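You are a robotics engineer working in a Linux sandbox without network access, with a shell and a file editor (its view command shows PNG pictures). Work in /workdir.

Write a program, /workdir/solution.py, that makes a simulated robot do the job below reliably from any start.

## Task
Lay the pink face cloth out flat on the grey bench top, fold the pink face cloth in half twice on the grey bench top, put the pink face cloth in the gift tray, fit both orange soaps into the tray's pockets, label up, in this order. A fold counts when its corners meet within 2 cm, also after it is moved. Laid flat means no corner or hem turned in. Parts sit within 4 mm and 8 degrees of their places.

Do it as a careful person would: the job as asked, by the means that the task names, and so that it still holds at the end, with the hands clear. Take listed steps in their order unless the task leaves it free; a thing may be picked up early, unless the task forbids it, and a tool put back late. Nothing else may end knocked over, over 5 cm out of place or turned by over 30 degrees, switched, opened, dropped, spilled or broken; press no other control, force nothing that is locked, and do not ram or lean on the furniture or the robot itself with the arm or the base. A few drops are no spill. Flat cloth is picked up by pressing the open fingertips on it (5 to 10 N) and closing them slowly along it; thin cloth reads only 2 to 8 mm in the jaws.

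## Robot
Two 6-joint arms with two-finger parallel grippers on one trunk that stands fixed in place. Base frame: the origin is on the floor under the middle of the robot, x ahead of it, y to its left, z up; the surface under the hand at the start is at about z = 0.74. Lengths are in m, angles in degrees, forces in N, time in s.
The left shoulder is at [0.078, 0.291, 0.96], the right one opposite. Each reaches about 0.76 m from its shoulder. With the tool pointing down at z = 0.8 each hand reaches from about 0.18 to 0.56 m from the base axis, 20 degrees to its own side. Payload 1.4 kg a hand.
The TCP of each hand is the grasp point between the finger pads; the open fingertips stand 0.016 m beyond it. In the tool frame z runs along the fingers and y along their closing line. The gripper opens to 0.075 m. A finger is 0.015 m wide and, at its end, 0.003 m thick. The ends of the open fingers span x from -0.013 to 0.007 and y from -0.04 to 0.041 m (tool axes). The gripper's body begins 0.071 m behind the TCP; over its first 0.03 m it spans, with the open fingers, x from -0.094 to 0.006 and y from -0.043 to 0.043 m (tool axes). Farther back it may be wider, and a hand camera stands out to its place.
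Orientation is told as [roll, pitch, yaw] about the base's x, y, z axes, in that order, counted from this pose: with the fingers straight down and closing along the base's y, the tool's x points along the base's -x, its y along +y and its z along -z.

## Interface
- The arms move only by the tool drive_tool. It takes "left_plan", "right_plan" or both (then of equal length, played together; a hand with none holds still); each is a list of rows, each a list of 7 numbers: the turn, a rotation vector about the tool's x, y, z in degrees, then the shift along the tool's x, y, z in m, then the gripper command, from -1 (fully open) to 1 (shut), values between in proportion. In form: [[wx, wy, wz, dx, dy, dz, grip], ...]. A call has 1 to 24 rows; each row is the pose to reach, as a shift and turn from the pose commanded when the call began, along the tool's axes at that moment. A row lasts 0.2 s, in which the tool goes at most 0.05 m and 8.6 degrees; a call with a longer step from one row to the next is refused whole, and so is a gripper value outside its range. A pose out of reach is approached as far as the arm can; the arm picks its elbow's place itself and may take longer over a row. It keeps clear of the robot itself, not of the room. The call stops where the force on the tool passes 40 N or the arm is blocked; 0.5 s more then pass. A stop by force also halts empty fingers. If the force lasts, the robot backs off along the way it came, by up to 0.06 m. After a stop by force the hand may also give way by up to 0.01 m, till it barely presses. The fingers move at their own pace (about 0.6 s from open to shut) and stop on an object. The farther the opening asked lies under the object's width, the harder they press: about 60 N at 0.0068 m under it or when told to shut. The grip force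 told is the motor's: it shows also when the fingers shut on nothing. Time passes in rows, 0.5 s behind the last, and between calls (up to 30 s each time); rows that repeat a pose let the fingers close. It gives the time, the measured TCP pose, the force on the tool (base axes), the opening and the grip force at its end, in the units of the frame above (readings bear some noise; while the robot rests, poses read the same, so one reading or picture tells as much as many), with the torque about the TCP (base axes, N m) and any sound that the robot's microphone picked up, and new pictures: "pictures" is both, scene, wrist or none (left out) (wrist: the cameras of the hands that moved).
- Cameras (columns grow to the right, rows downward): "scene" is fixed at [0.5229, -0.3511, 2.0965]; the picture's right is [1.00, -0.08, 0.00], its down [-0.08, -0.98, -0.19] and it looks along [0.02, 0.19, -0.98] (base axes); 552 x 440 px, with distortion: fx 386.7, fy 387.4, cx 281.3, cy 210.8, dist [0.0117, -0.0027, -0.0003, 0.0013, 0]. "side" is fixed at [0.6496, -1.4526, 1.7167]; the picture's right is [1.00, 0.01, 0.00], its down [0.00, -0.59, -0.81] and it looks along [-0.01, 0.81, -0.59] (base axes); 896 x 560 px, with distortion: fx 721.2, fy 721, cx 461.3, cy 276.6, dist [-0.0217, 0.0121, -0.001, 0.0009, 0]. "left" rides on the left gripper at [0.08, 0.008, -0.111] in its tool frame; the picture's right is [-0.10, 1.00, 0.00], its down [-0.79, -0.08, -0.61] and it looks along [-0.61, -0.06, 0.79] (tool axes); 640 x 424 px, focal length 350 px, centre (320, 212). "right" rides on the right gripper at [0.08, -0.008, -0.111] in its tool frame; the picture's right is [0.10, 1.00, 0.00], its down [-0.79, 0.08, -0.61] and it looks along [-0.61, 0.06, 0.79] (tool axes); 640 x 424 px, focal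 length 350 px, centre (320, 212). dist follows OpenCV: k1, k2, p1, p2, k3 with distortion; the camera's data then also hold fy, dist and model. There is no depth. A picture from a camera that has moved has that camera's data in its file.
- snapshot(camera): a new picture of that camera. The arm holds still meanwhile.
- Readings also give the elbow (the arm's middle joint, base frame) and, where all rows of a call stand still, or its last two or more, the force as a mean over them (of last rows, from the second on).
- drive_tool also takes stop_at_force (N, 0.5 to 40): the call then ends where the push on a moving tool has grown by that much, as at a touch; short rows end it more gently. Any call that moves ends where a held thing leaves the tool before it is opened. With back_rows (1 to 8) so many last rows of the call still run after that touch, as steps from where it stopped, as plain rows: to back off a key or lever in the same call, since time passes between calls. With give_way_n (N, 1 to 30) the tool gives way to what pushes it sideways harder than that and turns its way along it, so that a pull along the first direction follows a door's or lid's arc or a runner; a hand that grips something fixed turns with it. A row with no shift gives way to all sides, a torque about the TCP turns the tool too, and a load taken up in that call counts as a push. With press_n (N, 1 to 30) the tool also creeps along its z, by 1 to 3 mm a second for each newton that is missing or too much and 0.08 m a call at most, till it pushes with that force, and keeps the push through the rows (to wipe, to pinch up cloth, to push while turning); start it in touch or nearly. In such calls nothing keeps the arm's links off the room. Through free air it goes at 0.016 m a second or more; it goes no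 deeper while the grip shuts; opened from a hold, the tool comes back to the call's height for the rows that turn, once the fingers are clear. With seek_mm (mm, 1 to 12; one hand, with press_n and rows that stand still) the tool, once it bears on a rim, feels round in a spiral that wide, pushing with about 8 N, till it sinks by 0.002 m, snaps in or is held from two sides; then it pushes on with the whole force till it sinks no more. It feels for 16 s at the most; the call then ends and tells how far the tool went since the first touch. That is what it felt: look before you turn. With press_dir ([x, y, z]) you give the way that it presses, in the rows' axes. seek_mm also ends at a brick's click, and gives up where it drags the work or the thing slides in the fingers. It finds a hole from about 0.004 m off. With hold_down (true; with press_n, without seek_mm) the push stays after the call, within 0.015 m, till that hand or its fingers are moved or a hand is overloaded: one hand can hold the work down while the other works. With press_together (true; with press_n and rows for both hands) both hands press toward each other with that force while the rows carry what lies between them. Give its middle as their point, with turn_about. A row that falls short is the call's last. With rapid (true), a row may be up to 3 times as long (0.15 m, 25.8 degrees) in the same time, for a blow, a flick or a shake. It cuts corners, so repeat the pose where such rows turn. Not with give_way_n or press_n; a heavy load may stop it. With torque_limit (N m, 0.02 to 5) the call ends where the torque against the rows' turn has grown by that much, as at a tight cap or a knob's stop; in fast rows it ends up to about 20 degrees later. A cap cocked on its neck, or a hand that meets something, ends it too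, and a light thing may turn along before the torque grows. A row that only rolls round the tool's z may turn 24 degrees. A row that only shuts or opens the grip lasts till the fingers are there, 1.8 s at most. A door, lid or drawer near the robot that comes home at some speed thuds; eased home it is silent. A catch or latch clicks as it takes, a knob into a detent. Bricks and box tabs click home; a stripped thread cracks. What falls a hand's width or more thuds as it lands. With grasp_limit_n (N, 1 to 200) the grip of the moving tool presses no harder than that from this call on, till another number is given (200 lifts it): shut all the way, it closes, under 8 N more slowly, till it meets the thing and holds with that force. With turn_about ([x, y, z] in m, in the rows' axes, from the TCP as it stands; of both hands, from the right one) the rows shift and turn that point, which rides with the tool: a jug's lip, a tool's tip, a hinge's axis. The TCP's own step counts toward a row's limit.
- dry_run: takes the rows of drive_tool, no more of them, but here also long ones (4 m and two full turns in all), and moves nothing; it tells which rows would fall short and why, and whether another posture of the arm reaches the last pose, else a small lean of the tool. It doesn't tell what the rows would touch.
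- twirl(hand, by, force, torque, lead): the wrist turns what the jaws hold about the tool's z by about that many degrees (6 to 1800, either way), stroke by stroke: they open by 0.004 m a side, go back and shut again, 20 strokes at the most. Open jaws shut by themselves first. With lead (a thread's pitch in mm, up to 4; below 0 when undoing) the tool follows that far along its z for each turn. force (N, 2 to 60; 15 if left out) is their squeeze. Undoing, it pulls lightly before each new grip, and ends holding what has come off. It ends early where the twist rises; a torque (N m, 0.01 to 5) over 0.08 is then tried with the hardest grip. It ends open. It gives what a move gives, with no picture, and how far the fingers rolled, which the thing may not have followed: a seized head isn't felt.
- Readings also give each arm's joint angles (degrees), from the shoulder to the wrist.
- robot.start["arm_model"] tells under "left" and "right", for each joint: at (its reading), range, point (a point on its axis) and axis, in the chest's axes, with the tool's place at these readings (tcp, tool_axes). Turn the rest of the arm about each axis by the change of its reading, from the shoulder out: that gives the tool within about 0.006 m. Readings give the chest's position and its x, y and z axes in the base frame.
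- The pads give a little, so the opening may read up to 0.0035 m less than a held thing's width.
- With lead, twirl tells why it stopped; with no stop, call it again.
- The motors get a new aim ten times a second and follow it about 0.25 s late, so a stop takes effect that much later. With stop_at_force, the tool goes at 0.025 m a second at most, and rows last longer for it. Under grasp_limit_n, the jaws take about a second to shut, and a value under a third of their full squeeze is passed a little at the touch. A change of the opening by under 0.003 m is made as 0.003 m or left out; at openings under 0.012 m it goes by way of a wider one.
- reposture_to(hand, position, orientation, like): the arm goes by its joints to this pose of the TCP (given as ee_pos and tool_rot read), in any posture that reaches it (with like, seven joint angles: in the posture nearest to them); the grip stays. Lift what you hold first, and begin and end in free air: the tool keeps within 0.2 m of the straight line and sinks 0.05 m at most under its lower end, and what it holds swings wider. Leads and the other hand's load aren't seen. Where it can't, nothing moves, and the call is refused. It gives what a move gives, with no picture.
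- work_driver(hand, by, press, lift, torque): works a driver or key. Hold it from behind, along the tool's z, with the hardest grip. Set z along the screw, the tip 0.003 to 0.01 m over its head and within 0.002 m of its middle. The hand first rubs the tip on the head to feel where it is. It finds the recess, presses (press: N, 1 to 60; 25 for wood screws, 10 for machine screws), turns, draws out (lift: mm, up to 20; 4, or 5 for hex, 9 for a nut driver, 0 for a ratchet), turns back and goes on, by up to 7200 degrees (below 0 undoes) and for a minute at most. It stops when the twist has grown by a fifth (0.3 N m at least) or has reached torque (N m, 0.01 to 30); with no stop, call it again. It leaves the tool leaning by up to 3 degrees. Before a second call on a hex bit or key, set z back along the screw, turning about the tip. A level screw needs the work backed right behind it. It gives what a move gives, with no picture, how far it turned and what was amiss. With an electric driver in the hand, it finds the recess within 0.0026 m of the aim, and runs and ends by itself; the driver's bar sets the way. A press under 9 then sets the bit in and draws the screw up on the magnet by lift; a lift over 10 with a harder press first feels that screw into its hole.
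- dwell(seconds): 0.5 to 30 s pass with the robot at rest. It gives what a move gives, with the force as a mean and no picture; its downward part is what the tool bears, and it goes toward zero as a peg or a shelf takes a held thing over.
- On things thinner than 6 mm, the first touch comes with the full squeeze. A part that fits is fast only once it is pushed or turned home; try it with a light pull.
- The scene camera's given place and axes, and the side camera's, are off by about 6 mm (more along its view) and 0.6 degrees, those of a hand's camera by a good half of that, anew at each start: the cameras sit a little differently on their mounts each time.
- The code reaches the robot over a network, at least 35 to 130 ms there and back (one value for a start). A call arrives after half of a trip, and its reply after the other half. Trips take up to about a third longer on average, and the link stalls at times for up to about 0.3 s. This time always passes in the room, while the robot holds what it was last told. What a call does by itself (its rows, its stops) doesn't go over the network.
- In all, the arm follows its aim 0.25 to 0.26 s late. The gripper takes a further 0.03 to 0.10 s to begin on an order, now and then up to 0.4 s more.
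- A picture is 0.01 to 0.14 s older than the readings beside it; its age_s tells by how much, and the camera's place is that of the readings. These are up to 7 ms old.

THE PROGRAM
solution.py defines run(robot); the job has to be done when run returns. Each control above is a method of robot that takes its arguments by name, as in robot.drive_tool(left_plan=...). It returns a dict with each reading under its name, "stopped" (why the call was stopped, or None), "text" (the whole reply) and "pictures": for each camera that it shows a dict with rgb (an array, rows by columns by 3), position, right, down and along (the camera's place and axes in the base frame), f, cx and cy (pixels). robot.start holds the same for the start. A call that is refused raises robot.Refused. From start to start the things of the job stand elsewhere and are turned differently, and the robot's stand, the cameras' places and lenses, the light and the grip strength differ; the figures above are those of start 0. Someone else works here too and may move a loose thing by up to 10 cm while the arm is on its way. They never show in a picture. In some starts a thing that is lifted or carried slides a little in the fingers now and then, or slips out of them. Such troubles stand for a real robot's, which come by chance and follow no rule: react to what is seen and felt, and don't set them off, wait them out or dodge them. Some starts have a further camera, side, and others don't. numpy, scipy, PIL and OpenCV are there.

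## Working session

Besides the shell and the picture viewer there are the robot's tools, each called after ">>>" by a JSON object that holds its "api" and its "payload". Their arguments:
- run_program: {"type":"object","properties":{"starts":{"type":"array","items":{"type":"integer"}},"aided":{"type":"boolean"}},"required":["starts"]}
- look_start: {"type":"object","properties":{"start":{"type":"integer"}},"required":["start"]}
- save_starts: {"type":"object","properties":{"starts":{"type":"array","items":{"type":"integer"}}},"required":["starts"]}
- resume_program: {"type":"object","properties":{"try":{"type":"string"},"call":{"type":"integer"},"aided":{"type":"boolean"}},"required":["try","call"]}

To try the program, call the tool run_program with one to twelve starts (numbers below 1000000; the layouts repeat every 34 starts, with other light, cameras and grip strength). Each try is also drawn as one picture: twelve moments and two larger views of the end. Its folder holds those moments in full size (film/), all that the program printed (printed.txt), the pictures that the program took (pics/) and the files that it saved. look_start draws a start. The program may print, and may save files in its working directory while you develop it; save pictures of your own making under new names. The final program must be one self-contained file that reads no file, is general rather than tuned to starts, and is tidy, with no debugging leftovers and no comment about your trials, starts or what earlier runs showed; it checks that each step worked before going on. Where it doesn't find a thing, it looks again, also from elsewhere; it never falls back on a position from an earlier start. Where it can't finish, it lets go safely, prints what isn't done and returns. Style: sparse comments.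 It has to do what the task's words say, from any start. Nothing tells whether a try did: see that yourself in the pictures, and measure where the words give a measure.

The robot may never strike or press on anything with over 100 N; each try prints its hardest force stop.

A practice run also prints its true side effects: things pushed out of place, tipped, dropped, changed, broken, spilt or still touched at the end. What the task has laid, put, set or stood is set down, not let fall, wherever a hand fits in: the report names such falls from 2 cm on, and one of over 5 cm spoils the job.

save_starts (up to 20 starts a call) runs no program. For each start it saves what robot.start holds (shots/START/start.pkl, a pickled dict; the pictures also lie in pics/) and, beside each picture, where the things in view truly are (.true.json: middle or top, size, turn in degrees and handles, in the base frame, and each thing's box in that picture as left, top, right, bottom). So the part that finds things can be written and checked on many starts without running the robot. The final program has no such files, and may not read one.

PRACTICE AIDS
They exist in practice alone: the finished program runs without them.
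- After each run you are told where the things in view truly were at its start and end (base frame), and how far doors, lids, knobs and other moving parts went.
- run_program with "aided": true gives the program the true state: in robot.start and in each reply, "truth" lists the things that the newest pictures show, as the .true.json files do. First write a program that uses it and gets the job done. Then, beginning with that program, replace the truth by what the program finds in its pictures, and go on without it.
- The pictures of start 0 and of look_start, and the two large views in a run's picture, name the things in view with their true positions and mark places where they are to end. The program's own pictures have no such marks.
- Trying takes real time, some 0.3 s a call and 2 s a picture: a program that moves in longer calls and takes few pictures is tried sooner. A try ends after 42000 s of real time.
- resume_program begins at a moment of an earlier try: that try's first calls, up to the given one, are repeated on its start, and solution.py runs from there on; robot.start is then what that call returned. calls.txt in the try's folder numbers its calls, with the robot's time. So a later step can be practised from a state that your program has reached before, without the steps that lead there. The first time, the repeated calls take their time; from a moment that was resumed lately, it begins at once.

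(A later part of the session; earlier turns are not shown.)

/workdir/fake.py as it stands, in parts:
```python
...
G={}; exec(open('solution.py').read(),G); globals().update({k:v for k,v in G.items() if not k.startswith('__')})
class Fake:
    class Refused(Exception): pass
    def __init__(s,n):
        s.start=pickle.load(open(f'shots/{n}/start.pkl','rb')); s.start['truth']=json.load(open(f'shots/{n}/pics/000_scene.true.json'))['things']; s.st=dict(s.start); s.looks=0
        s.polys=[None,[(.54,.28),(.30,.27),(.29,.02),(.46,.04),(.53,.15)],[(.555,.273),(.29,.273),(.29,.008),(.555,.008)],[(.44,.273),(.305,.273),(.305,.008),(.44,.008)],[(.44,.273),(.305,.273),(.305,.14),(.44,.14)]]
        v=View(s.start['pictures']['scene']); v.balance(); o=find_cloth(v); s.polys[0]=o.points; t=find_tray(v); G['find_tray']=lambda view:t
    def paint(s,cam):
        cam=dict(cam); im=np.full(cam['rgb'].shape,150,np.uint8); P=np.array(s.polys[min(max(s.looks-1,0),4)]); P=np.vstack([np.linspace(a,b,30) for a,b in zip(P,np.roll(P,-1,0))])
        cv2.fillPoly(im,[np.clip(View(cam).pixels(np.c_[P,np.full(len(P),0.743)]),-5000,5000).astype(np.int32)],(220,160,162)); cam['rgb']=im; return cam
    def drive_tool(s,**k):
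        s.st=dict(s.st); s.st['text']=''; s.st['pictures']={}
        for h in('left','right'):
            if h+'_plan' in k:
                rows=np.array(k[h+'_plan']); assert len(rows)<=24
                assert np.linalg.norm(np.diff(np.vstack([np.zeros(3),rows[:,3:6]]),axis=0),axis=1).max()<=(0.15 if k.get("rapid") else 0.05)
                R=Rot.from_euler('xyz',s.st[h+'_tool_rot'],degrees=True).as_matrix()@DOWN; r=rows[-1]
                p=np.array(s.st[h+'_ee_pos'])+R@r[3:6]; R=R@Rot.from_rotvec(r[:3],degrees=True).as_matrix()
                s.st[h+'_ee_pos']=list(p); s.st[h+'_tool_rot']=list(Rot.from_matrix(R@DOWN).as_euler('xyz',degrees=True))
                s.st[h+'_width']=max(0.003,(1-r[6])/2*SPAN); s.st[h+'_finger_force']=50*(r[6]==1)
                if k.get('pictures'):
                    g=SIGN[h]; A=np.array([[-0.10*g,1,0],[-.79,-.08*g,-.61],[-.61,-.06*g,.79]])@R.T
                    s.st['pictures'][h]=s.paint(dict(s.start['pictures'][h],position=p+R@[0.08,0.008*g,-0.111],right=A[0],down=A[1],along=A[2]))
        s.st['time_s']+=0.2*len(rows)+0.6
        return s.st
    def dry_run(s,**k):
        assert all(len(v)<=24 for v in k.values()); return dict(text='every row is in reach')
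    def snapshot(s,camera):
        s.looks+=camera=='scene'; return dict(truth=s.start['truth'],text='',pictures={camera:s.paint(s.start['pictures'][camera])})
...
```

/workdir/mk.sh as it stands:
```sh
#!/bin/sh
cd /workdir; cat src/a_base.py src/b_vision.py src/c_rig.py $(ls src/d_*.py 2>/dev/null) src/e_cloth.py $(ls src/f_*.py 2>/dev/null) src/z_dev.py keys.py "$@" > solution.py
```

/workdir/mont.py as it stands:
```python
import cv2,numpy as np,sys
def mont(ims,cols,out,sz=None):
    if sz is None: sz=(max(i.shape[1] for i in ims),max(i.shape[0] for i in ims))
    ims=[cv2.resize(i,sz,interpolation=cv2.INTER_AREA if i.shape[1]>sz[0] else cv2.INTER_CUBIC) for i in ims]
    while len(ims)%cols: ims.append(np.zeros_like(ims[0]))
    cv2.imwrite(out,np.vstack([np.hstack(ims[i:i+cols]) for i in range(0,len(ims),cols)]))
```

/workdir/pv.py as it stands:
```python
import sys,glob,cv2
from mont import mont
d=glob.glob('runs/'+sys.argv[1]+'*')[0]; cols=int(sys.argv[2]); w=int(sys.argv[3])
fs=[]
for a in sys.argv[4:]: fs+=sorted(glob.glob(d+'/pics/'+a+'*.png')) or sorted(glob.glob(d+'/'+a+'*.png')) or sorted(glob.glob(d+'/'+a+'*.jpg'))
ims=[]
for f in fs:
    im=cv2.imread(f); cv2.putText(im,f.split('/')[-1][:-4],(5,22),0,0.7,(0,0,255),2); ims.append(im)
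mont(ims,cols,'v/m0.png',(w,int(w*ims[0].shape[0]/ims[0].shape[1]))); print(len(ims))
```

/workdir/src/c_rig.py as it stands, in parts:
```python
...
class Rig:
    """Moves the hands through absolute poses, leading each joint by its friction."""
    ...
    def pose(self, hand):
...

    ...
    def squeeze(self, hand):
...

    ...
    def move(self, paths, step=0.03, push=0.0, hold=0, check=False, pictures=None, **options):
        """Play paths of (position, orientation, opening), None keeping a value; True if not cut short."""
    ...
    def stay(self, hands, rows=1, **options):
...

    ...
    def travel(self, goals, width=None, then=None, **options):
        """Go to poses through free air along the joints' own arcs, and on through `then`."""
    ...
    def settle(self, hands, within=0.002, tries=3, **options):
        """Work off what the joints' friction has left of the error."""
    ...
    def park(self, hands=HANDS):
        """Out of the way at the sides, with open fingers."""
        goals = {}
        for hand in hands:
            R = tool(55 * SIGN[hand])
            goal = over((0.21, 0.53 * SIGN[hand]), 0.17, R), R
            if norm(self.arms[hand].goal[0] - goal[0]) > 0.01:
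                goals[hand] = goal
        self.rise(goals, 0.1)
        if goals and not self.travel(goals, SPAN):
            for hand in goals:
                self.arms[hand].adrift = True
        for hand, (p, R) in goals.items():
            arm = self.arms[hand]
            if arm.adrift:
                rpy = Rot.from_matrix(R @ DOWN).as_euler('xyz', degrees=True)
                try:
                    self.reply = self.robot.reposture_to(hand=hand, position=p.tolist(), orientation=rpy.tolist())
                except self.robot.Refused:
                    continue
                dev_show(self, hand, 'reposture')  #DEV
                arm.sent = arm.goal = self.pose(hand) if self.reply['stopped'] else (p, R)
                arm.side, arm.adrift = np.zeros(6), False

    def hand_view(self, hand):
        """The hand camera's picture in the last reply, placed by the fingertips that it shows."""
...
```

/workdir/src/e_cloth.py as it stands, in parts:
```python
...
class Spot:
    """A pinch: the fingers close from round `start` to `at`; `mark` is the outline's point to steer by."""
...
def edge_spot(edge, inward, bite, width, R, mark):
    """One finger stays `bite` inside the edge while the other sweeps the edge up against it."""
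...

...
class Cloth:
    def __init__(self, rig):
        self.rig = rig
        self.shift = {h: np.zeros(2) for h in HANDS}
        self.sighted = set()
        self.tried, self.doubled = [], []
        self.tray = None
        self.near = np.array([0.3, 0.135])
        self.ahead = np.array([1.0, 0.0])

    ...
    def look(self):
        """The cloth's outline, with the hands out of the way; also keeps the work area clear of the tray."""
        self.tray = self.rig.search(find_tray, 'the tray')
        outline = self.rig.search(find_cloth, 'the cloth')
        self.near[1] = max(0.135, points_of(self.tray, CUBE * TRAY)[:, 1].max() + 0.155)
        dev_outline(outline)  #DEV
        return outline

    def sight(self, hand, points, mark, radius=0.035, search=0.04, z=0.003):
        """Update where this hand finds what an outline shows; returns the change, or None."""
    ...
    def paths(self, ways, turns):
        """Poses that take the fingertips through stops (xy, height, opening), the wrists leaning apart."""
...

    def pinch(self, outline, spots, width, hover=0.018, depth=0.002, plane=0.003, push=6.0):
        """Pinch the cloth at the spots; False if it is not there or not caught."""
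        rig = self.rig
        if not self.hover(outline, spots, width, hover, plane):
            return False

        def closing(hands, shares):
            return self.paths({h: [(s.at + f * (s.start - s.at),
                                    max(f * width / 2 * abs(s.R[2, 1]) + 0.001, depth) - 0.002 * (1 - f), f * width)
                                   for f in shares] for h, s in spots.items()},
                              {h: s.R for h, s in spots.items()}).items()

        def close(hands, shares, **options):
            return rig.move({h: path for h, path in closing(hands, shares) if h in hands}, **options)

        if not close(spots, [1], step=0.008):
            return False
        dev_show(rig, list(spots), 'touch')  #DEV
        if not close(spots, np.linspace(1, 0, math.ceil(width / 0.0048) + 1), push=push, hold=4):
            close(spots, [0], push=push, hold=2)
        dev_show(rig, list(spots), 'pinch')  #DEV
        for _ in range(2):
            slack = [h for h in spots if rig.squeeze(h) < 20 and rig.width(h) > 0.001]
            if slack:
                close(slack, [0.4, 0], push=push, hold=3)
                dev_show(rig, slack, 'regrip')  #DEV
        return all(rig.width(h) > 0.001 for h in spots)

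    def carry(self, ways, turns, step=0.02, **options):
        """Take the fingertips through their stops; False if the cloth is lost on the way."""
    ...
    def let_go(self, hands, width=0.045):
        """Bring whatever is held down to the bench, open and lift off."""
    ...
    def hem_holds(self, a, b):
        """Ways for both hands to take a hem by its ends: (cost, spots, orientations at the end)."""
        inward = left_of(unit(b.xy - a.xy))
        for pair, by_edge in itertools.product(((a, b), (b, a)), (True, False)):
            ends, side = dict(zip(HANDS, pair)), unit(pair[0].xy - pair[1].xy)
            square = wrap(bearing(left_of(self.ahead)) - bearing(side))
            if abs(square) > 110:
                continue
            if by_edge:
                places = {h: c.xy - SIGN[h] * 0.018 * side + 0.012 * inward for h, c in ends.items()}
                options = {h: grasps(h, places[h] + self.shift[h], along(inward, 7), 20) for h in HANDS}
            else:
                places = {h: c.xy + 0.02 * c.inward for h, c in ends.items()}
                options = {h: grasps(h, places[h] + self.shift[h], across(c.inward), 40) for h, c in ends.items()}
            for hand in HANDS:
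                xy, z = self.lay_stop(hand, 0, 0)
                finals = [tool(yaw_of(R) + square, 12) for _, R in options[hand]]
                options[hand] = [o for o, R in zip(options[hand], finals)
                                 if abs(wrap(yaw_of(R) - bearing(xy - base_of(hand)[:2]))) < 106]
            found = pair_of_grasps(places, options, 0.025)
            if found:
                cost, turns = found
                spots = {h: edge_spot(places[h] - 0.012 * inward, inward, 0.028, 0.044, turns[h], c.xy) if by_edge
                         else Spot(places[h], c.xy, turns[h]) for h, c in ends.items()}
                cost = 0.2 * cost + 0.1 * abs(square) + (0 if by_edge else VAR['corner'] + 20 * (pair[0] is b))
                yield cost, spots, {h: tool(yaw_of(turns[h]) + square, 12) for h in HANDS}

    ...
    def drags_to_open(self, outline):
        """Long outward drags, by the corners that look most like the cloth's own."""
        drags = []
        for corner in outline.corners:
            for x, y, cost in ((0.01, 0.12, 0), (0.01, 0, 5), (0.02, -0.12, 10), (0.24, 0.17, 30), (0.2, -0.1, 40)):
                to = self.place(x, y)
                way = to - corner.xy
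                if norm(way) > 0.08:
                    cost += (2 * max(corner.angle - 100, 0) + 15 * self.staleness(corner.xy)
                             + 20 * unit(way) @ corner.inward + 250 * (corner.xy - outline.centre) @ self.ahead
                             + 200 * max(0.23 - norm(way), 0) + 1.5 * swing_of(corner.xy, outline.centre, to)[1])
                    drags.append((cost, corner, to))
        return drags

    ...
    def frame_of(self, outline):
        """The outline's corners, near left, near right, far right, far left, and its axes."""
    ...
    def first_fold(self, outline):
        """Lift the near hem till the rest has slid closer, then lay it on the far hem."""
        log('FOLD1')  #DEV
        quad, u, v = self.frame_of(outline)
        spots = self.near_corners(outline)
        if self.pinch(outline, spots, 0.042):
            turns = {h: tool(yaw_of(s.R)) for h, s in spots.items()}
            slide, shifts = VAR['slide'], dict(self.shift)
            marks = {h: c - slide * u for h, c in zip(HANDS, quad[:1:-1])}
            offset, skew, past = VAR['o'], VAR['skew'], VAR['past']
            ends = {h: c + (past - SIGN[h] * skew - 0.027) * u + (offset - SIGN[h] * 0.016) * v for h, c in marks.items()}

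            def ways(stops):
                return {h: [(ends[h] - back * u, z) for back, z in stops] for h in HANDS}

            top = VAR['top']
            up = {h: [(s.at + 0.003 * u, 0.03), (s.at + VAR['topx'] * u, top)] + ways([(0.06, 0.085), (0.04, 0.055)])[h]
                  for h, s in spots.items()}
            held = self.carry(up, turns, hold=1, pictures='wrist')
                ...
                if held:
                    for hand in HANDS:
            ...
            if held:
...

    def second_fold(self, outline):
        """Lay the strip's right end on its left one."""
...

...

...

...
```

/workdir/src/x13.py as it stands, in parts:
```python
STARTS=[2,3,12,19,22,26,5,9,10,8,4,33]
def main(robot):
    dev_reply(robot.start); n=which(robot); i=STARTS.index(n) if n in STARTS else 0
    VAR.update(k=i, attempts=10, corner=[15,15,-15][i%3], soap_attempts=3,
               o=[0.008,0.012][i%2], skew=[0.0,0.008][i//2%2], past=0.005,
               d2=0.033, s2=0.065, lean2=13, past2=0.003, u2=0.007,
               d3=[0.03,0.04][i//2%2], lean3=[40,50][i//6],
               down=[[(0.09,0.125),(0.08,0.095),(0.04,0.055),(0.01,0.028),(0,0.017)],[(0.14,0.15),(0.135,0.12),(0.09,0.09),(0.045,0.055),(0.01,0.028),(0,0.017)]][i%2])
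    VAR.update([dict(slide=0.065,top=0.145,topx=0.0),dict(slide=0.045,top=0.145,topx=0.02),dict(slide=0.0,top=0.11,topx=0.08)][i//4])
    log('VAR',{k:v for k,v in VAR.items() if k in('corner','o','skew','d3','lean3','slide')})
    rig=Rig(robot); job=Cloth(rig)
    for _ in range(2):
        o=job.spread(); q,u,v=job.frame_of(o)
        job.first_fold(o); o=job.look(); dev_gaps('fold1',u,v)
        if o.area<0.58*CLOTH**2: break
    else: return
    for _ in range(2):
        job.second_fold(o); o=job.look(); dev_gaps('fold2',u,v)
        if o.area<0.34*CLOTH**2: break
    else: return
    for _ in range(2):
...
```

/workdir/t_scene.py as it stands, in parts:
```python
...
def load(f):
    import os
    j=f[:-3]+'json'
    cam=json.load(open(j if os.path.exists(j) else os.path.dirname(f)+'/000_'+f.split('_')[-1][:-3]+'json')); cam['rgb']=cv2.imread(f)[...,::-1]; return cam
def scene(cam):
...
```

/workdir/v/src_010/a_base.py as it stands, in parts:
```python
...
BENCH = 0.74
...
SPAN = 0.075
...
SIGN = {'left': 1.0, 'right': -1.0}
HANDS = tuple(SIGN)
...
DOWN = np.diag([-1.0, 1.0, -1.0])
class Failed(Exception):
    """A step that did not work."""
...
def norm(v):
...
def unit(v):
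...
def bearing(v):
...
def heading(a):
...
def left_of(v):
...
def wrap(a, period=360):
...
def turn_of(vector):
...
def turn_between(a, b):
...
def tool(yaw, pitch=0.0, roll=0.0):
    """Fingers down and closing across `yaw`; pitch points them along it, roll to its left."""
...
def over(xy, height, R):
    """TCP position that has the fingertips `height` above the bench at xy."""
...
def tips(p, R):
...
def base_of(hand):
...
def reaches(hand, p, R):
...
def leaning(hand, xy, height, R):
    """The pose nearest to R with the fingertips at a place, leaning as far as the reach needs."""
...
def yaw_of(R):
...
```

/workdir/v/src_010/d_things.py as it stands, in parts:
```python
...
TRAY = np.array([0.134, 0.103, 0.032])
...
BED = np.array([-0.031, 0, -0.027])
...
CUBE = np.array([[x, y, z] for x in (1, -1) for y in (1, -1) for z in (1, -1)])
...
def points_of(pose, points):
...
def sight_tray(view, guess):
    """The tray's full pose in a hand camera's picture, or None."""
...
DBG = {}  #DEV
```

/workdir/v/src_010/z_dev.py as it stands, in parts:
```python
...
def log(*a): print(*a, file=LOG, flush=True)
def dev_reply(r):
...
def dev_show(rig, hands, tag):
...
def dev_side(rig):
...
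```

```bash
cd /workdir; cp src/e_cloth.py v/e_cloth_014.py; python3 - <<'E'
s=open('src/e_cloth.py').read()
s=s.replace("if abs(square) > 110:","if abs(square) > 68:")
s=s.replace("((0.01, 0.12, 0), (0.01, 0, 5), (0.02, -0.12, 10), (0.24, 0.17, 30), (0.2, -0.1, 40))","((-0.03, 0.12, 0), (-0.03, 0.04, 3), (0, -0.12, 15), (0.24, 0.17, 45), (0.2, -0.1, 55))")
s=s.replace("self.near = np.array([0.3, 0.135])","self.near = np.array([0.31, 0.15])")
s=s.replace("self.near[1] = max(0.135, points_of(self.tray, CUBE * TRAY)[:, 1].max() + 0.155)","self.near[1] = np.clip(points_of(self.tray, CUBE * TRAY)[:, 1].max() + 0.2, 0.15, 0.26)")
s=s.replace("""            slack = [h for h in spots if rig.squeeze(h) < 20 and rig.width(h) > 0.001]
""","""            slack = [h for h in spots if (rig.squeeze(h) < 20 or relax and not _) and rig.width(h) > 0.001]
""").replace("plane=0.003, push=6.0):","plane=0.003, push=6.0, relax=False):")
s=s.replace("if self.pinch(outline, spots, 0.042):","if self.pinch(outline, spots, 0.042, push=VAR['push1'], relax=VAR['relax1']):")
s=s.replace("""            turns = {h: tool(yaw_of(s.R)) for h, s in spots.items()}
            slide,""","""            turns = {h: tool(yaw_of(s.R), 0, -SIGN[h] * VAR['out1']) for h, s in spots.items()}
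            slide,""")
i=s.index("    def second_fold")
s=s[:i]+'''    def steady(self, hand, *poses):
        """Orientations of one pitch for fingertip places (xy, yaw, roll) that follow one another."""
        for pitch in sorted(range(-12, 45, 2), key=abs):
            turns = [tool(yaw, pitch, roll) for _, yaw, roll in poses]
            places = [xy + self.shift[hand] for xy, *_ in poses]
            if all(reaches(hand, over(xy + k * unit(xy - base_of(hand)[:2]), z, R), R)
                   for xy, R in zip(places, turns) for k, z in ((-0.006, -0.02), (0.012, 0), (0.012, 0.04))):
                return turns
        raise Failed('the folded cloth is out of reach')

    def second_fold(self, outline):
        """Lay the strip's left end on its right one."""
        log('FOLD2')  #DEV
        rig, hand = self.rig, 'left'
        quad, u, v = self.frame_of(outline)
        bite, width, inset = VAR['d2'], 0.05, VAR['s2']
        left, right = unit(quad[0] - quad[3]), unit(quad[1] - quad[2])
        edge, end = quad[3] + inset * left, quad[2] + inset * right + VAR['u2'] * u
        R, Q = self.steady(hand, (edge, bearing(u), -VAR['lean2']), (end + bite * v, bearing(u), VAR['out2']))
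        spot = edge_spot(edge, -v, bite, width, R, quad[3] + 0.5 * inset * left)
        if self.pinch(outline, {hand: spot}, width, depth=0.004, plane=0.007, push=VAR['push2'], relax=VAR['relax2']):
            rig.stay([hand], pictures='wrist')  #DEV
            dev_gaps('held', u, v)  #DEV
            end = end + (bite - VAR['past2']) * v

            def way(stops):
                return {hand: [(spot.at + f * (end - spot.at), z) for f, z in stops]}

            if (self.carry(way([(0.03, 0.022), (0.34, 0.08), (0.5, 0.087)]), {hand: rig_mean(R, Q)})
                    and self.carry(way([(0.62, 0.08), (0.84, 0.05)]), {hand: Q}, hold=1, pictures='wrist')):
                self.sight(hand, outline.points, quad[2] + 0.3 * inset * right, 0.022, 0.03, 0.007)
                if self.carry(way([(0.97, 0.027), (1, 0.019)]), {hand: Q}, 0.012, hold=1):
                    rig.settle([hand], 0.002, 2)
                    rig.stay([hand], pictures='wrist')  #DEV
                    dev_show(rig, hand, 'placed')  #DEV
                    dev_gaps('placed', u, v)  #DEV
        self.let_go([hand], 0.05)

    def nudge(self, spots, ways, thickness, push):
        """Slide the top layer along under the shut fingertips."""
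        rig, turns = self.rig, {h: s.R for h, s in spots.items()}

        def go(offsets, heights, **options):
            return rig.move(self.paths({h: [(s.at + offsets[h], z, 0) for z in heights] for h, s in spots.items()},
                                       turns), **options)

        def now():
            return {h: tips(*rig.pose(h))[:2] for h in spots}

        offsets = {h: np.zeros(2) for h in spots}
        go(offsets, [0.035], hold=1)
        go(offsets, [thickness], step=0.007, push=push, hold=1)
        dev_show(rig, list(spots), 'press')  #DEV
        start = now()
        for _ in range(4):
            rest = {h: ways[h] - (xy - start[h]) for h, xy in now().items()}
            if max(map(norm, rest.values())) < 0.002:
                break
            offsets = {h: offsets[h] + rest[h] for h in spots}
            go(offsets, [thickness], step=0.005, push=push, hold=1)
            log('  slid', {h: ((xy - start[h]) * 1000).round(1).tolist() for h, xy in now().items()})  #DEV
        dev_show(rig, list(spots), 'slid')  #DEV
        go({h: xy - start[h] for h, xy in now().items()}, [thickness, 0.05], step=0.015)

    def crease(self, hand, a, b, yaw, thickness):
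        """Press a fold from a to b with the open fingertips."""
        rig, way = self.rig, unit(b - a)
        count = 2 * round(norm(b - a) / 0.13)
        places = [a + (norm(b - a) / count / 2) * (4 * (k // 2) + k % 2 + 1.5) * way for k in range(count)]
        for xy in places:
            R = self.steady(hand, (xy, yaw, 0))[0]
            path = self.paths({hand: [(xy, z, 0.063) for z in (0.05, 0.02, thickness)]}, {hand: R})[hand]
            if xy is places[0]:
                rig.travel({hand: leaning(hand, xy + self.shift[hand], 0.08, R)}, 0.063)
            rig.move({hand: path[:2]}, step=0.025)
            rig.move({hand: path[2:]}, step=0.01, push=VAR['iron'], hold=1)
            dev_show(rig, hand, 'crease')  #DEV
            rig.move({hand: path[:1]}, step=0.025)

    def stow(self, outline):
        """Take the packet by its open side and draw it down into the tray."""
        log('STOW')  #DEV
        rig, hand = self.rig, 'right'
        quad, u, v = self.frame_of(outline)
        bite, width, lean = VAR['d3'], 0.062, VAR['lean3']
        edge = quad[2] + VAR['s3'] * unit(quad[1] - quad[2])
        R, = self.steady(hand, (edge + 0.02 * v, bearing(u), lean))
        spot = edge_spot(edge, v, bite, width, R, quad[2] - 0.03 * u)
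        overhang = quad.mean(0) - spot.at
        azimuth = bearing(self.tray[0] - base_of(hand)) + 35

        def down(tray, stops):
            trail = heading(azimuth + wrap(bearing(tray[1][:, 0]) - azimuth, 90))
            end = points_of(tray, BED)[:2] - (overhang @ v + 0.003) * trail + (overhang @ u) * left_of(trail)
            return ({hand: [(end + x * trail, *rest) for x, *rest in stops]}, {hand: tool(bearing(trail) - 90, 0, lean)})

        rig.travel({hand: self.paths(*down(self.tray, [(0.02, 0.1)]))[hand][0][:2]}, width, hold=1, pictures='wrist')
        shift = np.r_[self.shift[hand], 0]
        seen = sight_tray(rig.hand_view(hand), (self.tray[0] + shift, self.tray[1]))
        log('  tray', None if seen is None else (seen[0] - self.tray[0] - shift) * 1000, DBG); DBG.clear()  #DEV
        if self.pinch(outline, {hand: spot}, width, hover=0.025, depth=0.006, plane=0.013, push=VAR['push3']):
            tray = self.tray if seen is None else (seen[0] - np.r_[self.shift[hand], 0], seen[1])
            rig.stay([hand], pictures='wrist')  #DEV
            dev_gaps('held', u, v)  #DEV
            if (self.carry({hand: [(spot.at + 0.01 * v, 0.05), (spot.at + 0.04 * v, 0.11), (spot.at + 0.02 * v, 0.155)]},
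                           {hand: spot.R}, pictures='wrist')
                    and self.carry(*down(tray, [(0.08, 0.155)]), 0.025, hold=1, pictures='wrist')):
                dev_side(rig)  #DEV
                if self.carry(*down(tray, VAR['down']), 0.014, hold=1, pictures='wrist'):
                    dev_side(rig)  #DEV
                    self.carry(*down(tray, [(0, 0.02, 0.028), (0, 0.02, 0.028), (-0.022, 0.022), (-0.035, 0.045), (-0.05, 0.09)]),
                               0.012, pictures='wrist')
        self.let_go([hand], 0.05)


def rig_mean(a, b):
    return a @ turn_of(turn_between(a, b) / 2)
'''
open('src/e_cloth.py','w').write(s)
z=open('src/z_dev.py').read()
z+='''
def dev_resync(rig):
    for h in HANDS:
        R = tool(55 * SIGN[h]); p = over((0.21, 0.53 * SIGN[h]), 0.17, R)
        rig.reply = rig.robot.reposture_to(hand=h, position=p.tolist(), orientation=Rot.from_matrix(R @ DOWN).as_euler('xyz', degrees=True).tolist())
        rig.arms[h].sent = rig.arms[h].goal = (p, R)
def true_pairs(u, v):
    """fold 1: {hand: top - bottom}"""
    oc = np.array(TRUTH['pink face cloth']['own_corners']); k = np.argsort(-oc[:, :2] @ v); out = {}
    for h, pair in zip(HANDS, (k[:2], k[2:])):
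        b, t = pair[np.argsort(oc[pair, 2])]; out[h] = (t, b)
    return out
def dev_state(tag, u, v):
    c = TRUTH['pink face cloth']; oc = np.array(c['own_corners']); B = np.array([u, v]); P = VAR.get('pairs')
    if not P: return
    r = lambda a: np.round(np.asarray(a) * 1000).astype(int).tolist()
    A, Bq, C, D = P['right'][1], P['right'][0], P['left'][0], P['left'][1]
    d = lambda i, j: r(B @ (oc[i, :2] - oc[j, :2]))
    far = norm(oc[A, :2] - oc[D, :2]) > 0.15
    log('ST', tag, f"B-A{d(Bq, A)} C-D{d(C, D)}" if far else f"B{d(Bq, A)} C{d(C, A)} D{d(D, A)} max={round(1000 * max(norm(a[:2] - b[:2]) for a in oc for b in oc))}",
        'z', r(oc[[A, Bq, C, D], 2] - BENCH), 'A', r(B @ oc[A, :2]), *(['D', r(B @ oc[D, :2])] if far else []), 'top', r(c['top_z'] - BENCH), f't={NOW[0]:.0f}')
    SHOTS.append((NOW[0], tag, oc[[A, Bq, C, D]].tolist())); __import__('json').dump(SHOTS, open('shots.json', 'w'))
SHOTS = []
dev_gaps = dev_state
'''
open('src/z_dev.py','w').write(z)
open('src/x14.py','w').write('''
def defaults():
    VAR.update(k=1, attempts=10, corner=15, soap_attempts=3, o=-0.005, skew=0.0, past=0.011, slide=0.105, top=0.145, topx=-0.04, push1=6.0, relax1=False, out1=0,
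               d2=0.033, s2=0.05, lean2=13, out2=20, past2=0.015, u2=0.003, push2=6.0, relax2=False, iron=10.0,
               d3=0.04, lean3=30, s3=0.055, push3=4.0, down=[(0.14,0.15),(0.135,0.12),(0.09,0.09),(0.045,0.055),(0.01,0.028),(0,0.017)])
def views(job, o, u, v, corners, tag):
    rig=job.rig
    for name,yaw,lean,z in (('a',90,0,0.06),('b',100,25,0.05)):
        turns={h:tool(bearing(u)-SIGN[h]*yaw,0,-SIGN[h]*lean) for h in corners}
        ps=job.paths({h:[(c-SIGN[h]*0.0*v,z)] for h,c in corners.items()},turns)
        rig.travel({h:p[0][:2] for h,p in ps.items()},SPAN,hold=2,pictures='wrist')
        if name=='a':
            for h,c in corners.items(): job.sight(h,o.points,c,z=0.006)
    dev_state(tag,u,v)
def nudge1(job,o,u,v,push,thick):
    q=job.frame_of(o)[0]; oc=np.array(TRUTH['pink face cloth']['own_corners'])
    cs=dict(left=q[3],right=q[2])
    ways={h:-(oc[t,:2]-oc[b,:2])+VAR['o']*v for h,(t,b) in VAR['pairs'].items()}
    log('NUDGE',push,thick,{h:(w*1000).round().tolist() for h,w in ways.items()})
    job.nudge({h:Spot(c-0.035*u-SIGN[h]*0.03*v-ways[h]/2,c,tool(bearing(u)-SIGN[h]*90)) for h,c in cs.items()},ways,thick,push)
    views(job,o,u,v,cs,'nudged')
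def nudge2(job,o,u,v,push,thick):
    q=job.frame_of(o)[0]; oc=np.array(TRUTH['pink face cloth']['own_corners'])[:,:2]; P=VAR['pairs']
    way=oc[list(P['right'])].mean(0)-oc[list(P['left'])].mean(0)
    log('NUDGE',push,thick,(way*1000).round().tolist())
    job.nudge({'right':Spot(q[2]-0.04*u+0.045*v-way/2,q[2],tool(bearing(u)+90))},{'right':way},thick,push)
    views(job,o,u,v,dict(right=q[2]),'nudged')
def after_stow(job):
    o=job.look(); a=bearing(job.tray[0]-base_of('right'))+35; w=heading(a+wrap(bearing(job.tray[1][:,0])-a,90)); dev_state('stow',-left_of(w),w)
    d=o.centre-points_of(job.tray,BED)[:2]; log('off centre',(d@-left_of(w)).round(3),(d@w).round(3)); return o,norm(d)
def run(robot):
    try: main(robot)
    except Exception: log('  | EXC',traceback.format_exc()[-600:])
''')
open('src/x15.py','w').write('''
def main(robot):
    dev_reply(robot.start); defaults()
    rig=Rig(robot); dev_resync(rig); job=Cloth(rig)
    o=job.look(); q,u,v=job.frame_of(o); VAR['pairs']=true_pairs(u,v); VAR['o']=0.005
    views(job,o,u,v,dict(left=q[3],right=q[2]),'fold1')
    nudge1(job,o,u,v,0,0.006)
    nudge1(job,o,u,v,2,0.005)
    o=job.look(); q,u,v=job.frame_of(o)
    job.crease('left',q[0]+0.011*u,q[1]+0.011*u,bearing(u),0.006)
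    o=job.look(); dev_state('creased',u,v)
    job.second_fold(o); o=job.look(); q,u,v=job.frame_of(o)
    views(job,o,u,v,dict(right=q[2]),'fold2')
    nudge2(job,o,u,v,1,0.013)
    o=job.look(); q,u,v=job.frame_of(o)
    job.crease('left',q[0]-0.015*v,q[3]-0.015*v,bearing(u)-90,0.014)
    o=job.look(); dev_state('creased',u,v)
    job.stow(o); after_stow(job)
''')
E
./mk.sh src/x14.py src/x15.py; python3 - <<'E'
import re
s=open('/workdir/fake.py').read()
if 'reposture_to' not in s:
    s=s.replace("    def dry_run(s","    def reposture_to(s,hand,position,orientation):\n        s.st=dict(s.st); s.st[hand+'_ee_pos']=position; s.st[hand+'_tool_rot']=orientation; return s.st\n    def dry_run(s")
    s=s.replace("P=np.array(s.polys[min(max(s.looks-1,0),4)])","P=np.array(s.polys[SEQ[min(max(s.looks-1,0),len(SEQ)-1)]])").replace("class Fake:","import os\nSEQ=eval(os.environ.get('SEQ','[0,1,2,3,4]'))\nclass Fake:")
    s=s.replace("[(.555,.273),(.29,.273),(.29,.008),(.555,.008)],[(.44,.273),(.305,.273),(.305,.008),(.44,.008)],[(.44,.273),(.305,.273),(.305,.14),(.44,.14)]]","[(.575,.283),(.31,.283),(.31,.018),(.575,.018)],[(.47,.283),(.335,.283),(.335,.018),(.47,.018)],[(.47,.15),(.335,.15),(.335,.018),(.47,.018)]]")
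    open('/workdir/fake.py','w').write(s)
E
cd /workdir; SEQ="[3,3,3,4]" python3 fake.py 4; cut -c1-170 log.txt | grep -v "sight\|carry\|slid" | head -60
```

```text
4 185.4000000000001
LOOK t=0/1 area=0.53 angles=[95, 89, 94, 92] open=0.48 top=0.793 oc=[[0.624, 0.242, 0.742], [0.502, 0.247, 0.746], [0.527, 0.112, 0.743], [0.686, 0.118, 0.743]]
ST fold1 B[-159, -7] C[-184, 128] D[-62, 124] max=225 z [3, 3, 6, 2] A [686, 121] top 53 t=7
NUDGE 0 0.006 {'left': [122.0, -0.0], 'right': [159.0, 11.0]}
  press   t=10 l p=[0.365 0.255 0.753] e=[-9.  -1.  -8.9] rot=[ -2.  -6. -90.] F=[-0.  0. -1.] w=0.003 ff=50
  press   t=10 r p=[0.35  0.033 0.75 ] e=[ -5.7  -4.8 -12.2] rot=[ 0. -5. 90.] F=[ 0. -1. -1.] w=0.003 ff=50
ST nudged B[-159, -7] C[-184, 128] D[-62, 124] max=225 z [3, 3, 6, 2] A [686, 121] top 53 t=26
NUDGE 2 0.005 {'left': [122.0, -0.0], 'right': [159.0, 11.0]}
  press   t=30 l p=[0.362 0.255 0.749] e=[-12.1  -1.1 -11.8] rot=[ -3.  -6. -90.] F=[-0.  0. -1.] w=0.003 ff=50
  press   t=30 r p=[0.347 0.03  0.743] e=[ -8.5  -7.2 -17.9] rot=[ 1. -4. 90.] F=[ 0. -1. -1.] w=0.003 ff=50
ST nudged B[-159, -7] C[-184, 128] D[-62, 124] max=225 z [3, 3, 6, 2] A [686, 121] top 53 t=45
LOOK t=52/1 area=0.53 angles=[95, 89, 94, 92] open=0.48 top=0.793 oc=[[0.624, 0.242, 0.742], [0.502, 0.247, 0.746], [0.527, 0.112, 0.743], [0.686, 0.118, 0.743]]
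  crease  t=57 l p=[0.33  0.235 0.741] e=[-12.2   0.8 -20.8] rot=[0. 2. 0.] F=[-0.  0. -1.] w=0.063 ff=0
  crease  t=61 l p=[0.33  0.204 0.74 ] e=[-12.4   2.8 -21.8] rot=[1. 2. 0.] F=[-0.  0. -1.] w=0.063 ff=0
  crease  t=65 l p=[0.329 0.109 0.735] e=[-13.1   8.7 -27.1] rot=[2. 2. 0.] F=[-0.  0. -1.] w=0.063 ff=0
  crease  t=69 l p=[0.329 0.077 0.732] e=[-13.2  10.6 -29.6] rot=[3. 2. 0.] F=[-0.  0. -1.] w=0.063 ff=0
LOOK t=75/1 area=0.53 angles=[95, 89, 94, 92] open=0.48 top=0.793 oc=[[0.624, 0.242, 0.742], [0.502, 0.247, 0.746], [0.527, 0.112, 0.743], [0.686, 0.118, 0.743]]
ST creased B[-159, -7] C[-184, 128] D[-62, 124] max=225 z [3, 3, 6, 2] A [686, 121] top 53 t=75
FOLD2
  touch   t=83 l p=[0.412 0.278 0.761] e=[-0.8  0.  -1. ] rot=[-13.  -8.  -1.] F=[-0.  0. -1.] w=0.049998749999999995 ff=0
  pinch   t=87 l p=[0.403 0.258 0.745] e=[ -9.9   4.  -12.3] rot=[-12.  -6.  -0.] F=[-0.  0. -1.] w=0.003 ff=50
ST held B[-159, -7] C[-184, 128] D[-62, 124] max=225 z [3, 3, 6, 2] A [686, 121] top 53 t=87
  placed  t=94 l p=[0.416 0.031 0.773] e=[-0.4 -0.2 -0.6] rot=[20. -8. -0.] F=[-0.  0. -1.] w=0.003 ff=50
ST placed B[-159, -7] C[-184, 128] D[-62, 124] max=225 z [3, 3, 6, 2] A [686, 121] top 53 t=94
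LOOK t=101/1 area=0.27 angles=[96, 93, 92, 89] open=0.48 top=0.793 oc=[[0.624, 0.242, 0.742], [0.502, 0.247, 0.746], [0.527, 0.112, 0.743], [0.686, 0.118, 0.743]]
ST fold2 B[-159, -6] C[-183, 129] D[-61, 124] max=225 z [3, 3, 6, 2] A [687, 117] top 53 t=108
NUDGE 1 0.013 [44.0, -130.0]
  press   t=112 r p=[0.402 0.118 0.757] e=[ -5.3  -2.9 -11.3] rot=[-8. -9. 91.] F=[ 0. -1. -1.] w=0.003 ff=50
ST nudged B[-159, -6] C[-183, 129] D[-61, 124] max=225 z [3, 3, 6, 2] A [687, 117] top 53 t=127
LOOK t=133/2 area=0.27 angles=[96, 93, 92, 89] open=0.48 top=0.793 oc=[[0.624, 0.242, 0.742], [0.502, 0.247, 0.746], [0.527, 0.112, 0.743], [0.686, 0.118, 0.743]]
  crease  t=140 l p=[0.367 0.139 0.75 ] e=[-13.4   1.1 -20.5] rot=[ -3.  -1. -90.] F=[-0.  0. -1.] w=0.063 ff=0
  crease  t=143 l p=[0.4   0.14  0.746] e=[-14.7   1.4 -23.8] rot=[ -4.  -1. -90.] F=[-0.  0. -1.] w=0.063 ff=0
LOOK t=150/2 area=0.27 angles=[96, 93, 92, 89] open=0.48 top=0.793 oc=[[0.624, 0.242, 0.742], [0.502, 0.247, 0.746], [0.527, 0.112, 0.743], [0.686, 0.118, 0.743]]
ST creased B[-159, -6] C[-183, 129] D[-61, 124] max=225 z [3, 3, 6, 2] A [687, 117] top 53 t=150
STOW
  tray None {'rough': 0.14, 'tray': [0.0]}
  touch   t=162 r p=[0.402 0.019 0.77 ] e=[-1.4  0.6 -0.6] rot=[30.  0.  1.] F=[ 0. -1. -1.] w=0.06199875 ff=0
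  pinch   t=166 r p=[0.397 0.035 0.74 ] e=[ -6.4 -10.5 -17.5] rot=[27.  1.  0.] F=[ 0. -1. -1.] w=0.003 ff=50
ST held B[-159, -6] C[-183, 129] D[-61, 124] max=225 z [3, 3, 6, 2] A [687, 117] top 53 t=167
LOOK t=185/2 area=0.27 angles=[96, 93, 92, 89] open=0.48 top=0.793 oc=[[0.624, 0.242, 0.742], [0.502, 0.247, 0.746], [0.527, 0.112, 0.743], [0.686, 0.118, 0.743]]
ST stow B[-25, -157] C[-162, -156] D[-134, -37] max=225 z [3, 3, 6, 2] A [17, 696] top 53 t=185
off centre -0.301 0.019
```

>>> {"api": "resume_program", "payload": {"try": "014_start4", "call": 68, "aided": true}}

```text
start 4: the program ran to its end; ended at 276 s after 131 calls; force stops 0; side effects: none; picture: runs/015_start4/film.png
truly, at the start (base frame, m): pink face cloth middle [0.625, 0.208, 0.755], its own corners [[0.624, 0.242, 0.742], [0.502, 0.247, 0.746], [0.527, 0.112, 0.743], [0.686, 0.118, 0.743]], 48% lying open; grey bench top top [0.545, -0.18, 0.74], turned -90.0 degrees; gift tray top [0.438, -0.208, 0.745], turned -79.0 degrees; wooden gift tray middle [0.444, -0.238, 0.756], turned -79.0 degrees; lemongrass guest soap middle [0.237, -0.267, 0.754], turned -87.0 degrees; lemongrass guest soap middle [0.241, -0.345, 0.754], turned -87.0 degrees; white soap tray middle [0.239, -0.306, 0.744], turned -87.0 degrees
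truly, at the end (base frame, m): pink face cloth middle [0.471, -0.21, 0.766], its own corners [[0.568, -0.264, 0.769], [0.379, -0.258, 0.748], [0.417, -0.269, 0.749], [0.406, -0.257, 0.748]], 26% lying open; grey bench top top [0.545, -0.18, 0.74], turned -90.0 degrees; gift tray top [0.438, -0.208, 0.745], turned -79.0 degrees; wooden gift tray middle [0.444, -0.238, 0.756], turned -79.0 degrees; lemongrass guest soap middle [0.237, -0.267, 0.754], turned -87.0 degrees; lemongrass guest soap middle [0.241, -0.345, 0.754], turned -87.0 degrees; white soap tray middle [0.239, -0.306, 0.744], turned -87.0 degrees
```

```bash
cd /workdir; ls runs | tail -2; cut -c1-170 runs/015*/log.txt | grep -v "carry\|LOOK"
```

```text
014_start9
015_start4
  sight left [-3.  3.] [0. 0.] 0.98
  sight right [-2. -2.] [-2.  2.] 0.97
ST fold1 B-A[17, 15] C-D[-15, 9] z [3, 10, 17, 5] A [553, -31] D [569, 236] top 20 t=107
NUDGE 0 0.006 {'left': [16.0, -3.0], 'right': [-16.0, -12.0]}
  press   t=111 l p=[0.502 0.266 0.764] e=[-1.  -0.6  2. ] rot=[ -0.   0. -85.] F=[-0.  0.  5.] w=0.0 ff=37.1
  press   t=111 r p=[0.529 0.051 0.764] e=[-3.9  5.4  3.1] rot=[-19. -11.  98.] F=[1. 1. 3.] w=0.0 ff=40.7
  slid {'left': [16.3, -3.0], 'right': [-11.1, -9.7]}
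  slid {'left': [16.4, -3.2], 'right': [-19.1, -16.1]}
  slid {'left': [16.3, -3.2], 'right': [-16.7, -12.5]}
  slid    t=114 l p=[0.518 0.263 0.765] e=[ 1.1 -0.8  3. ] rot=[  0.   0. -85.] F=[ 6. -0.  0.] w=0.0 ff=37.4
  slid    t=114 r p=[0.513 0.039 0.763] e=[-1.6  3.1  1.8] rot=[-14.  -8.  97.] F=[-13. -11.   1.] w=0.0 ff=40.9
  sight left [13. -2.] [-3.  3.] 0.96
  sight right [-7. -6.] [-4.  0.] 0.96
ST nudged B-A[19, 15] C-D[-12, 13] z [3, 9, 16, 5] A [542, -39] D [584, 224] top 21 t=119
NUDGE 2 0.005 {'left': [13.0, -7.0], 'right': [-18.0, -12.0]}
  press   t=122 l p=[0.511 0.268 0.763] e=[-6.2  1.   1.8] rot=[ -1.   0. -84.] F=[0. 2. 7.] w=0.0 ff=40.7
  press   t=122 r p=[0.52  0.041 0.759] e=[-7.5  0.8 -1. ] rot=[-16. -10.  97.] F=[1. 0. 5.] w=0.0 ff=40.8
  slid {'left': [13.6, -4.5], 'right': [-10.5, -7.6]}
  slid {'left': [13.4, -6.9], 'right': [-17.4, -12.4]}
  slid    t=125 l p=[0.525 0.261 0.763] e=[-4.3  3.6  2.5] rot=[ -1.   0. -84.] F=[-2.  1.  5.] w=0.0 ff=40.9
  slid    t=125 r p=[0.504 0.029 0.76 ] e=[ 1.1  4.7 -0.5] rot=[-11.  -7.  96.] F=[-9. -7.  1.] w=0.0 ff=40.6
  sight left [14. -8.] [10.  1.] 0.94
  sight right [-10.  -9.] [-11.  -6.] 0.94
ST nudged B-A[20, 13] C-D[-11, 14] z [3, 8, 16, 5] A [528, -49] D [600, 209] top 21 t=130
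  crease  t=143 l p=[0.474 0.226 0.761] e=[-2.8 -4.  -1.1] rot=[-0.  1. -9.] F=[ 2. -0. 14.] w=0.0628 ff=0.0
  crease  t=147 l p=[0.47  0.194 0.761] e=[-2.3 -1.9 -1.4] rot=[-0.  0. -9.] F=[ 0.  1. 13.] w=0.0628 ff=0.1
  crease  t=151 l p=[0.454 0.092 0.761] e=[-4.9 -2.1 -0.9] rot=[-0.  1. -9.] F=[-0.  0. 13.] w=0.0628 ff=0.0
  crease  t=156 l p=[0.451 0.058 0.761] e=[-3.6 -1.9 -0.9] rot=[-0.  1. -9.] F=[-8.  5. 14.] w=0.0628 ff=0.1
ST creased B-A[16, 18] C-D[-16, 11] z [3, 8, 16, 5] A [521, 69] D [528, 334] top 18 t=162
FOLD2
  sight left [-30.   8.] [24. -7.] 0.95
  sight left [5. 2.] [-6.  1.] 0.94
  touch   t=171 l p=[0.519 0.278 0.762] e=[-3.2 -0.1  1.9] rot=[-14. -28.  -8.] F=[-12.  -2.   4.] w=0.05 ff=0.1
  pinch   t=175 l p=[0.524 0.265 0.759] e=[ 5.6 10.7  3.1] rot=[-12. -29.  -8.] F=[4. 4. 7.] w=0.0088 ff=37.2
ST held B-A[17, 18] C-D[-15, 7] z [3, 8, 16, 4] A [523, 89] D [539, 345] top 21 t=176
  sight left [ 1. 10.] [-1.  3.] 0.93
  placed  t=185 l p=[0.493 0.029 0.774] e=[ 3.6 -1.9  1.9] rot=[ 20. -29.  -8.] F=[ 4. -2.  6.] w=0.0043 ff=53.2
ST placed B[16, 17] C[-11, 45] D[4, 48] max=48 z [3, 8, 43, 35] A [523, 77] top 46 t=185
  | ["left hand out of reach, approached as far as the arm can: row 1 (row 1: the arm can't take that pose from this posture; short by 0.0 m and 3.0 degrees)"]
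  reposture t=195 l p=[0.211 0.532 0.926] e=[1.1 1.6 0.1] rot=[-1. -2. 54.] F=[-4. -4. -2.] w=0.075 ff=0.0
  sight right [16. 13.] [-21. -15.] 0.97
ST fold2 B[18, 18] C[10, 1] D[15, 30] max=34 z [3, 6, 18, 27] A [515, 70] top 42 t=203
NUDGE 1 0.013 [-5.0, -7.0]
  press   t=206 r p=[0.499 0.048 0.769] e=[-4.5  2.8  0.6] rot=[-12. -13.  82.] F=[-12. -10.   2.] w=0.0 ff=41.1
  slid {'right': [-1.4, -4.8]}
  slid {'right': [-2.2, -5.6]}
  slid {'right': [-3.2, -5.5]}
  slid    t=209 r p=[0.496 0.043 0.768] e=[ 1.8  6.1 -0.1] rot=[-11. -13.  81.] F=[12. 11. -1.] w=0.0 ff=40.5
  sight right [-2. -2.] [-5. -2.] 0.97
ST nudged B[18, 17] C[9, 0] D[15, 27] max=32 z [3, 6, 18, 26] A [514, 65] top 40 t=214
  crease  t=228 l p=[0.473 0.141 0.765] e=[-4.9 -4.4 -4.9] rot=[  -1.   -1. -103.] F=[-0.  1. 14.] w=0.063 ff=0.1
  crease  t=231 l p=[0.508 0.14  0.764] e=[-3.9  0.9 -5.5] rot=[  -1.   -0. -102.] F=[-4.  1. 15.] w=0.0628 ff=0.1
ST creased B[17, 17] C[9, 2] D[19, 34] max=40 z [3, 6, 20, 26] A [509, 86] top 41 t=239
STOW
  tray [ 5.922 17.268 -2.204] {'rough': 0.83, 'tray': [0.56, 0.97, 0.97, 0.97, 0.97, 0.97, 0.97, 0.97, 0.97, 0.97]}
  sight right [2. 8.] [-7. -4.] 0.92
  sight right [ 0. -1.] [-5.  4.] 0.91
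  touch   t=250 r p=[0.485 0.009 0.774] e=[-0.2 -0.8  3.4] rot=[ 30.   0. -12.] F=[3. 1. 6.] w=0.0615 ff=0.0
  pinch   t=254 r p=[0.495 0.032 0.766] e=[ 5.2 -4.3  7.9] rot=[ 30.  -1. -13.] F=[-9. -7.  8.] w=0.0063 ff=19.8
  regrip  t=256 r p=[0.495 0.035 0.766] e=[ 5.7 -1.1  8.3] rot=[ 31.  -1. -12.] F=[-9. -6.  7.] w=0.0047 ff=52.7
ST held B[16, 10] C[9, -5] D[19, 27] max=33 z [14, 8, 24, 24] A [513, 120] top 43 t=256
ST stow B-A[14, 8] C-D[-43, -184] z [8, 9, 8, 29] A [332, 348] D [370, 505] top 54 t=275
off centre 0.011 0.036
```

```bash
cd /workdir; ls runs/015_start4/pics | grep png | tr '\n' ' '
```

```text
085_scene.png 088_scene.png 092_left.png 092_right.png 094_left.png 094_right.png 103_left.png 103_right.png 106_left.png 106_right.png 114_left.png 114_right.png 116_left.png 116_right.png 122_scene.png 143_scene.png 145_left.png 149_left.png 153_left.png 157_left.png 163_left.png 171_scene.png 173_right.png 175_right.png 184_right.png 186_right.png 191_scene.png 204_scene.png 206_right.png 208_right.png 211_right.png 216_right.png 218_right.png 220_right.png 221_side.png 223_right.png 225_side.png 227_right.png 232_scene.png 
```

```bash
cd /workdir; python3 pv.py 015_start4 4 480 092 094 157 163 173 175 211 216 218 223
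```

```text
12
```

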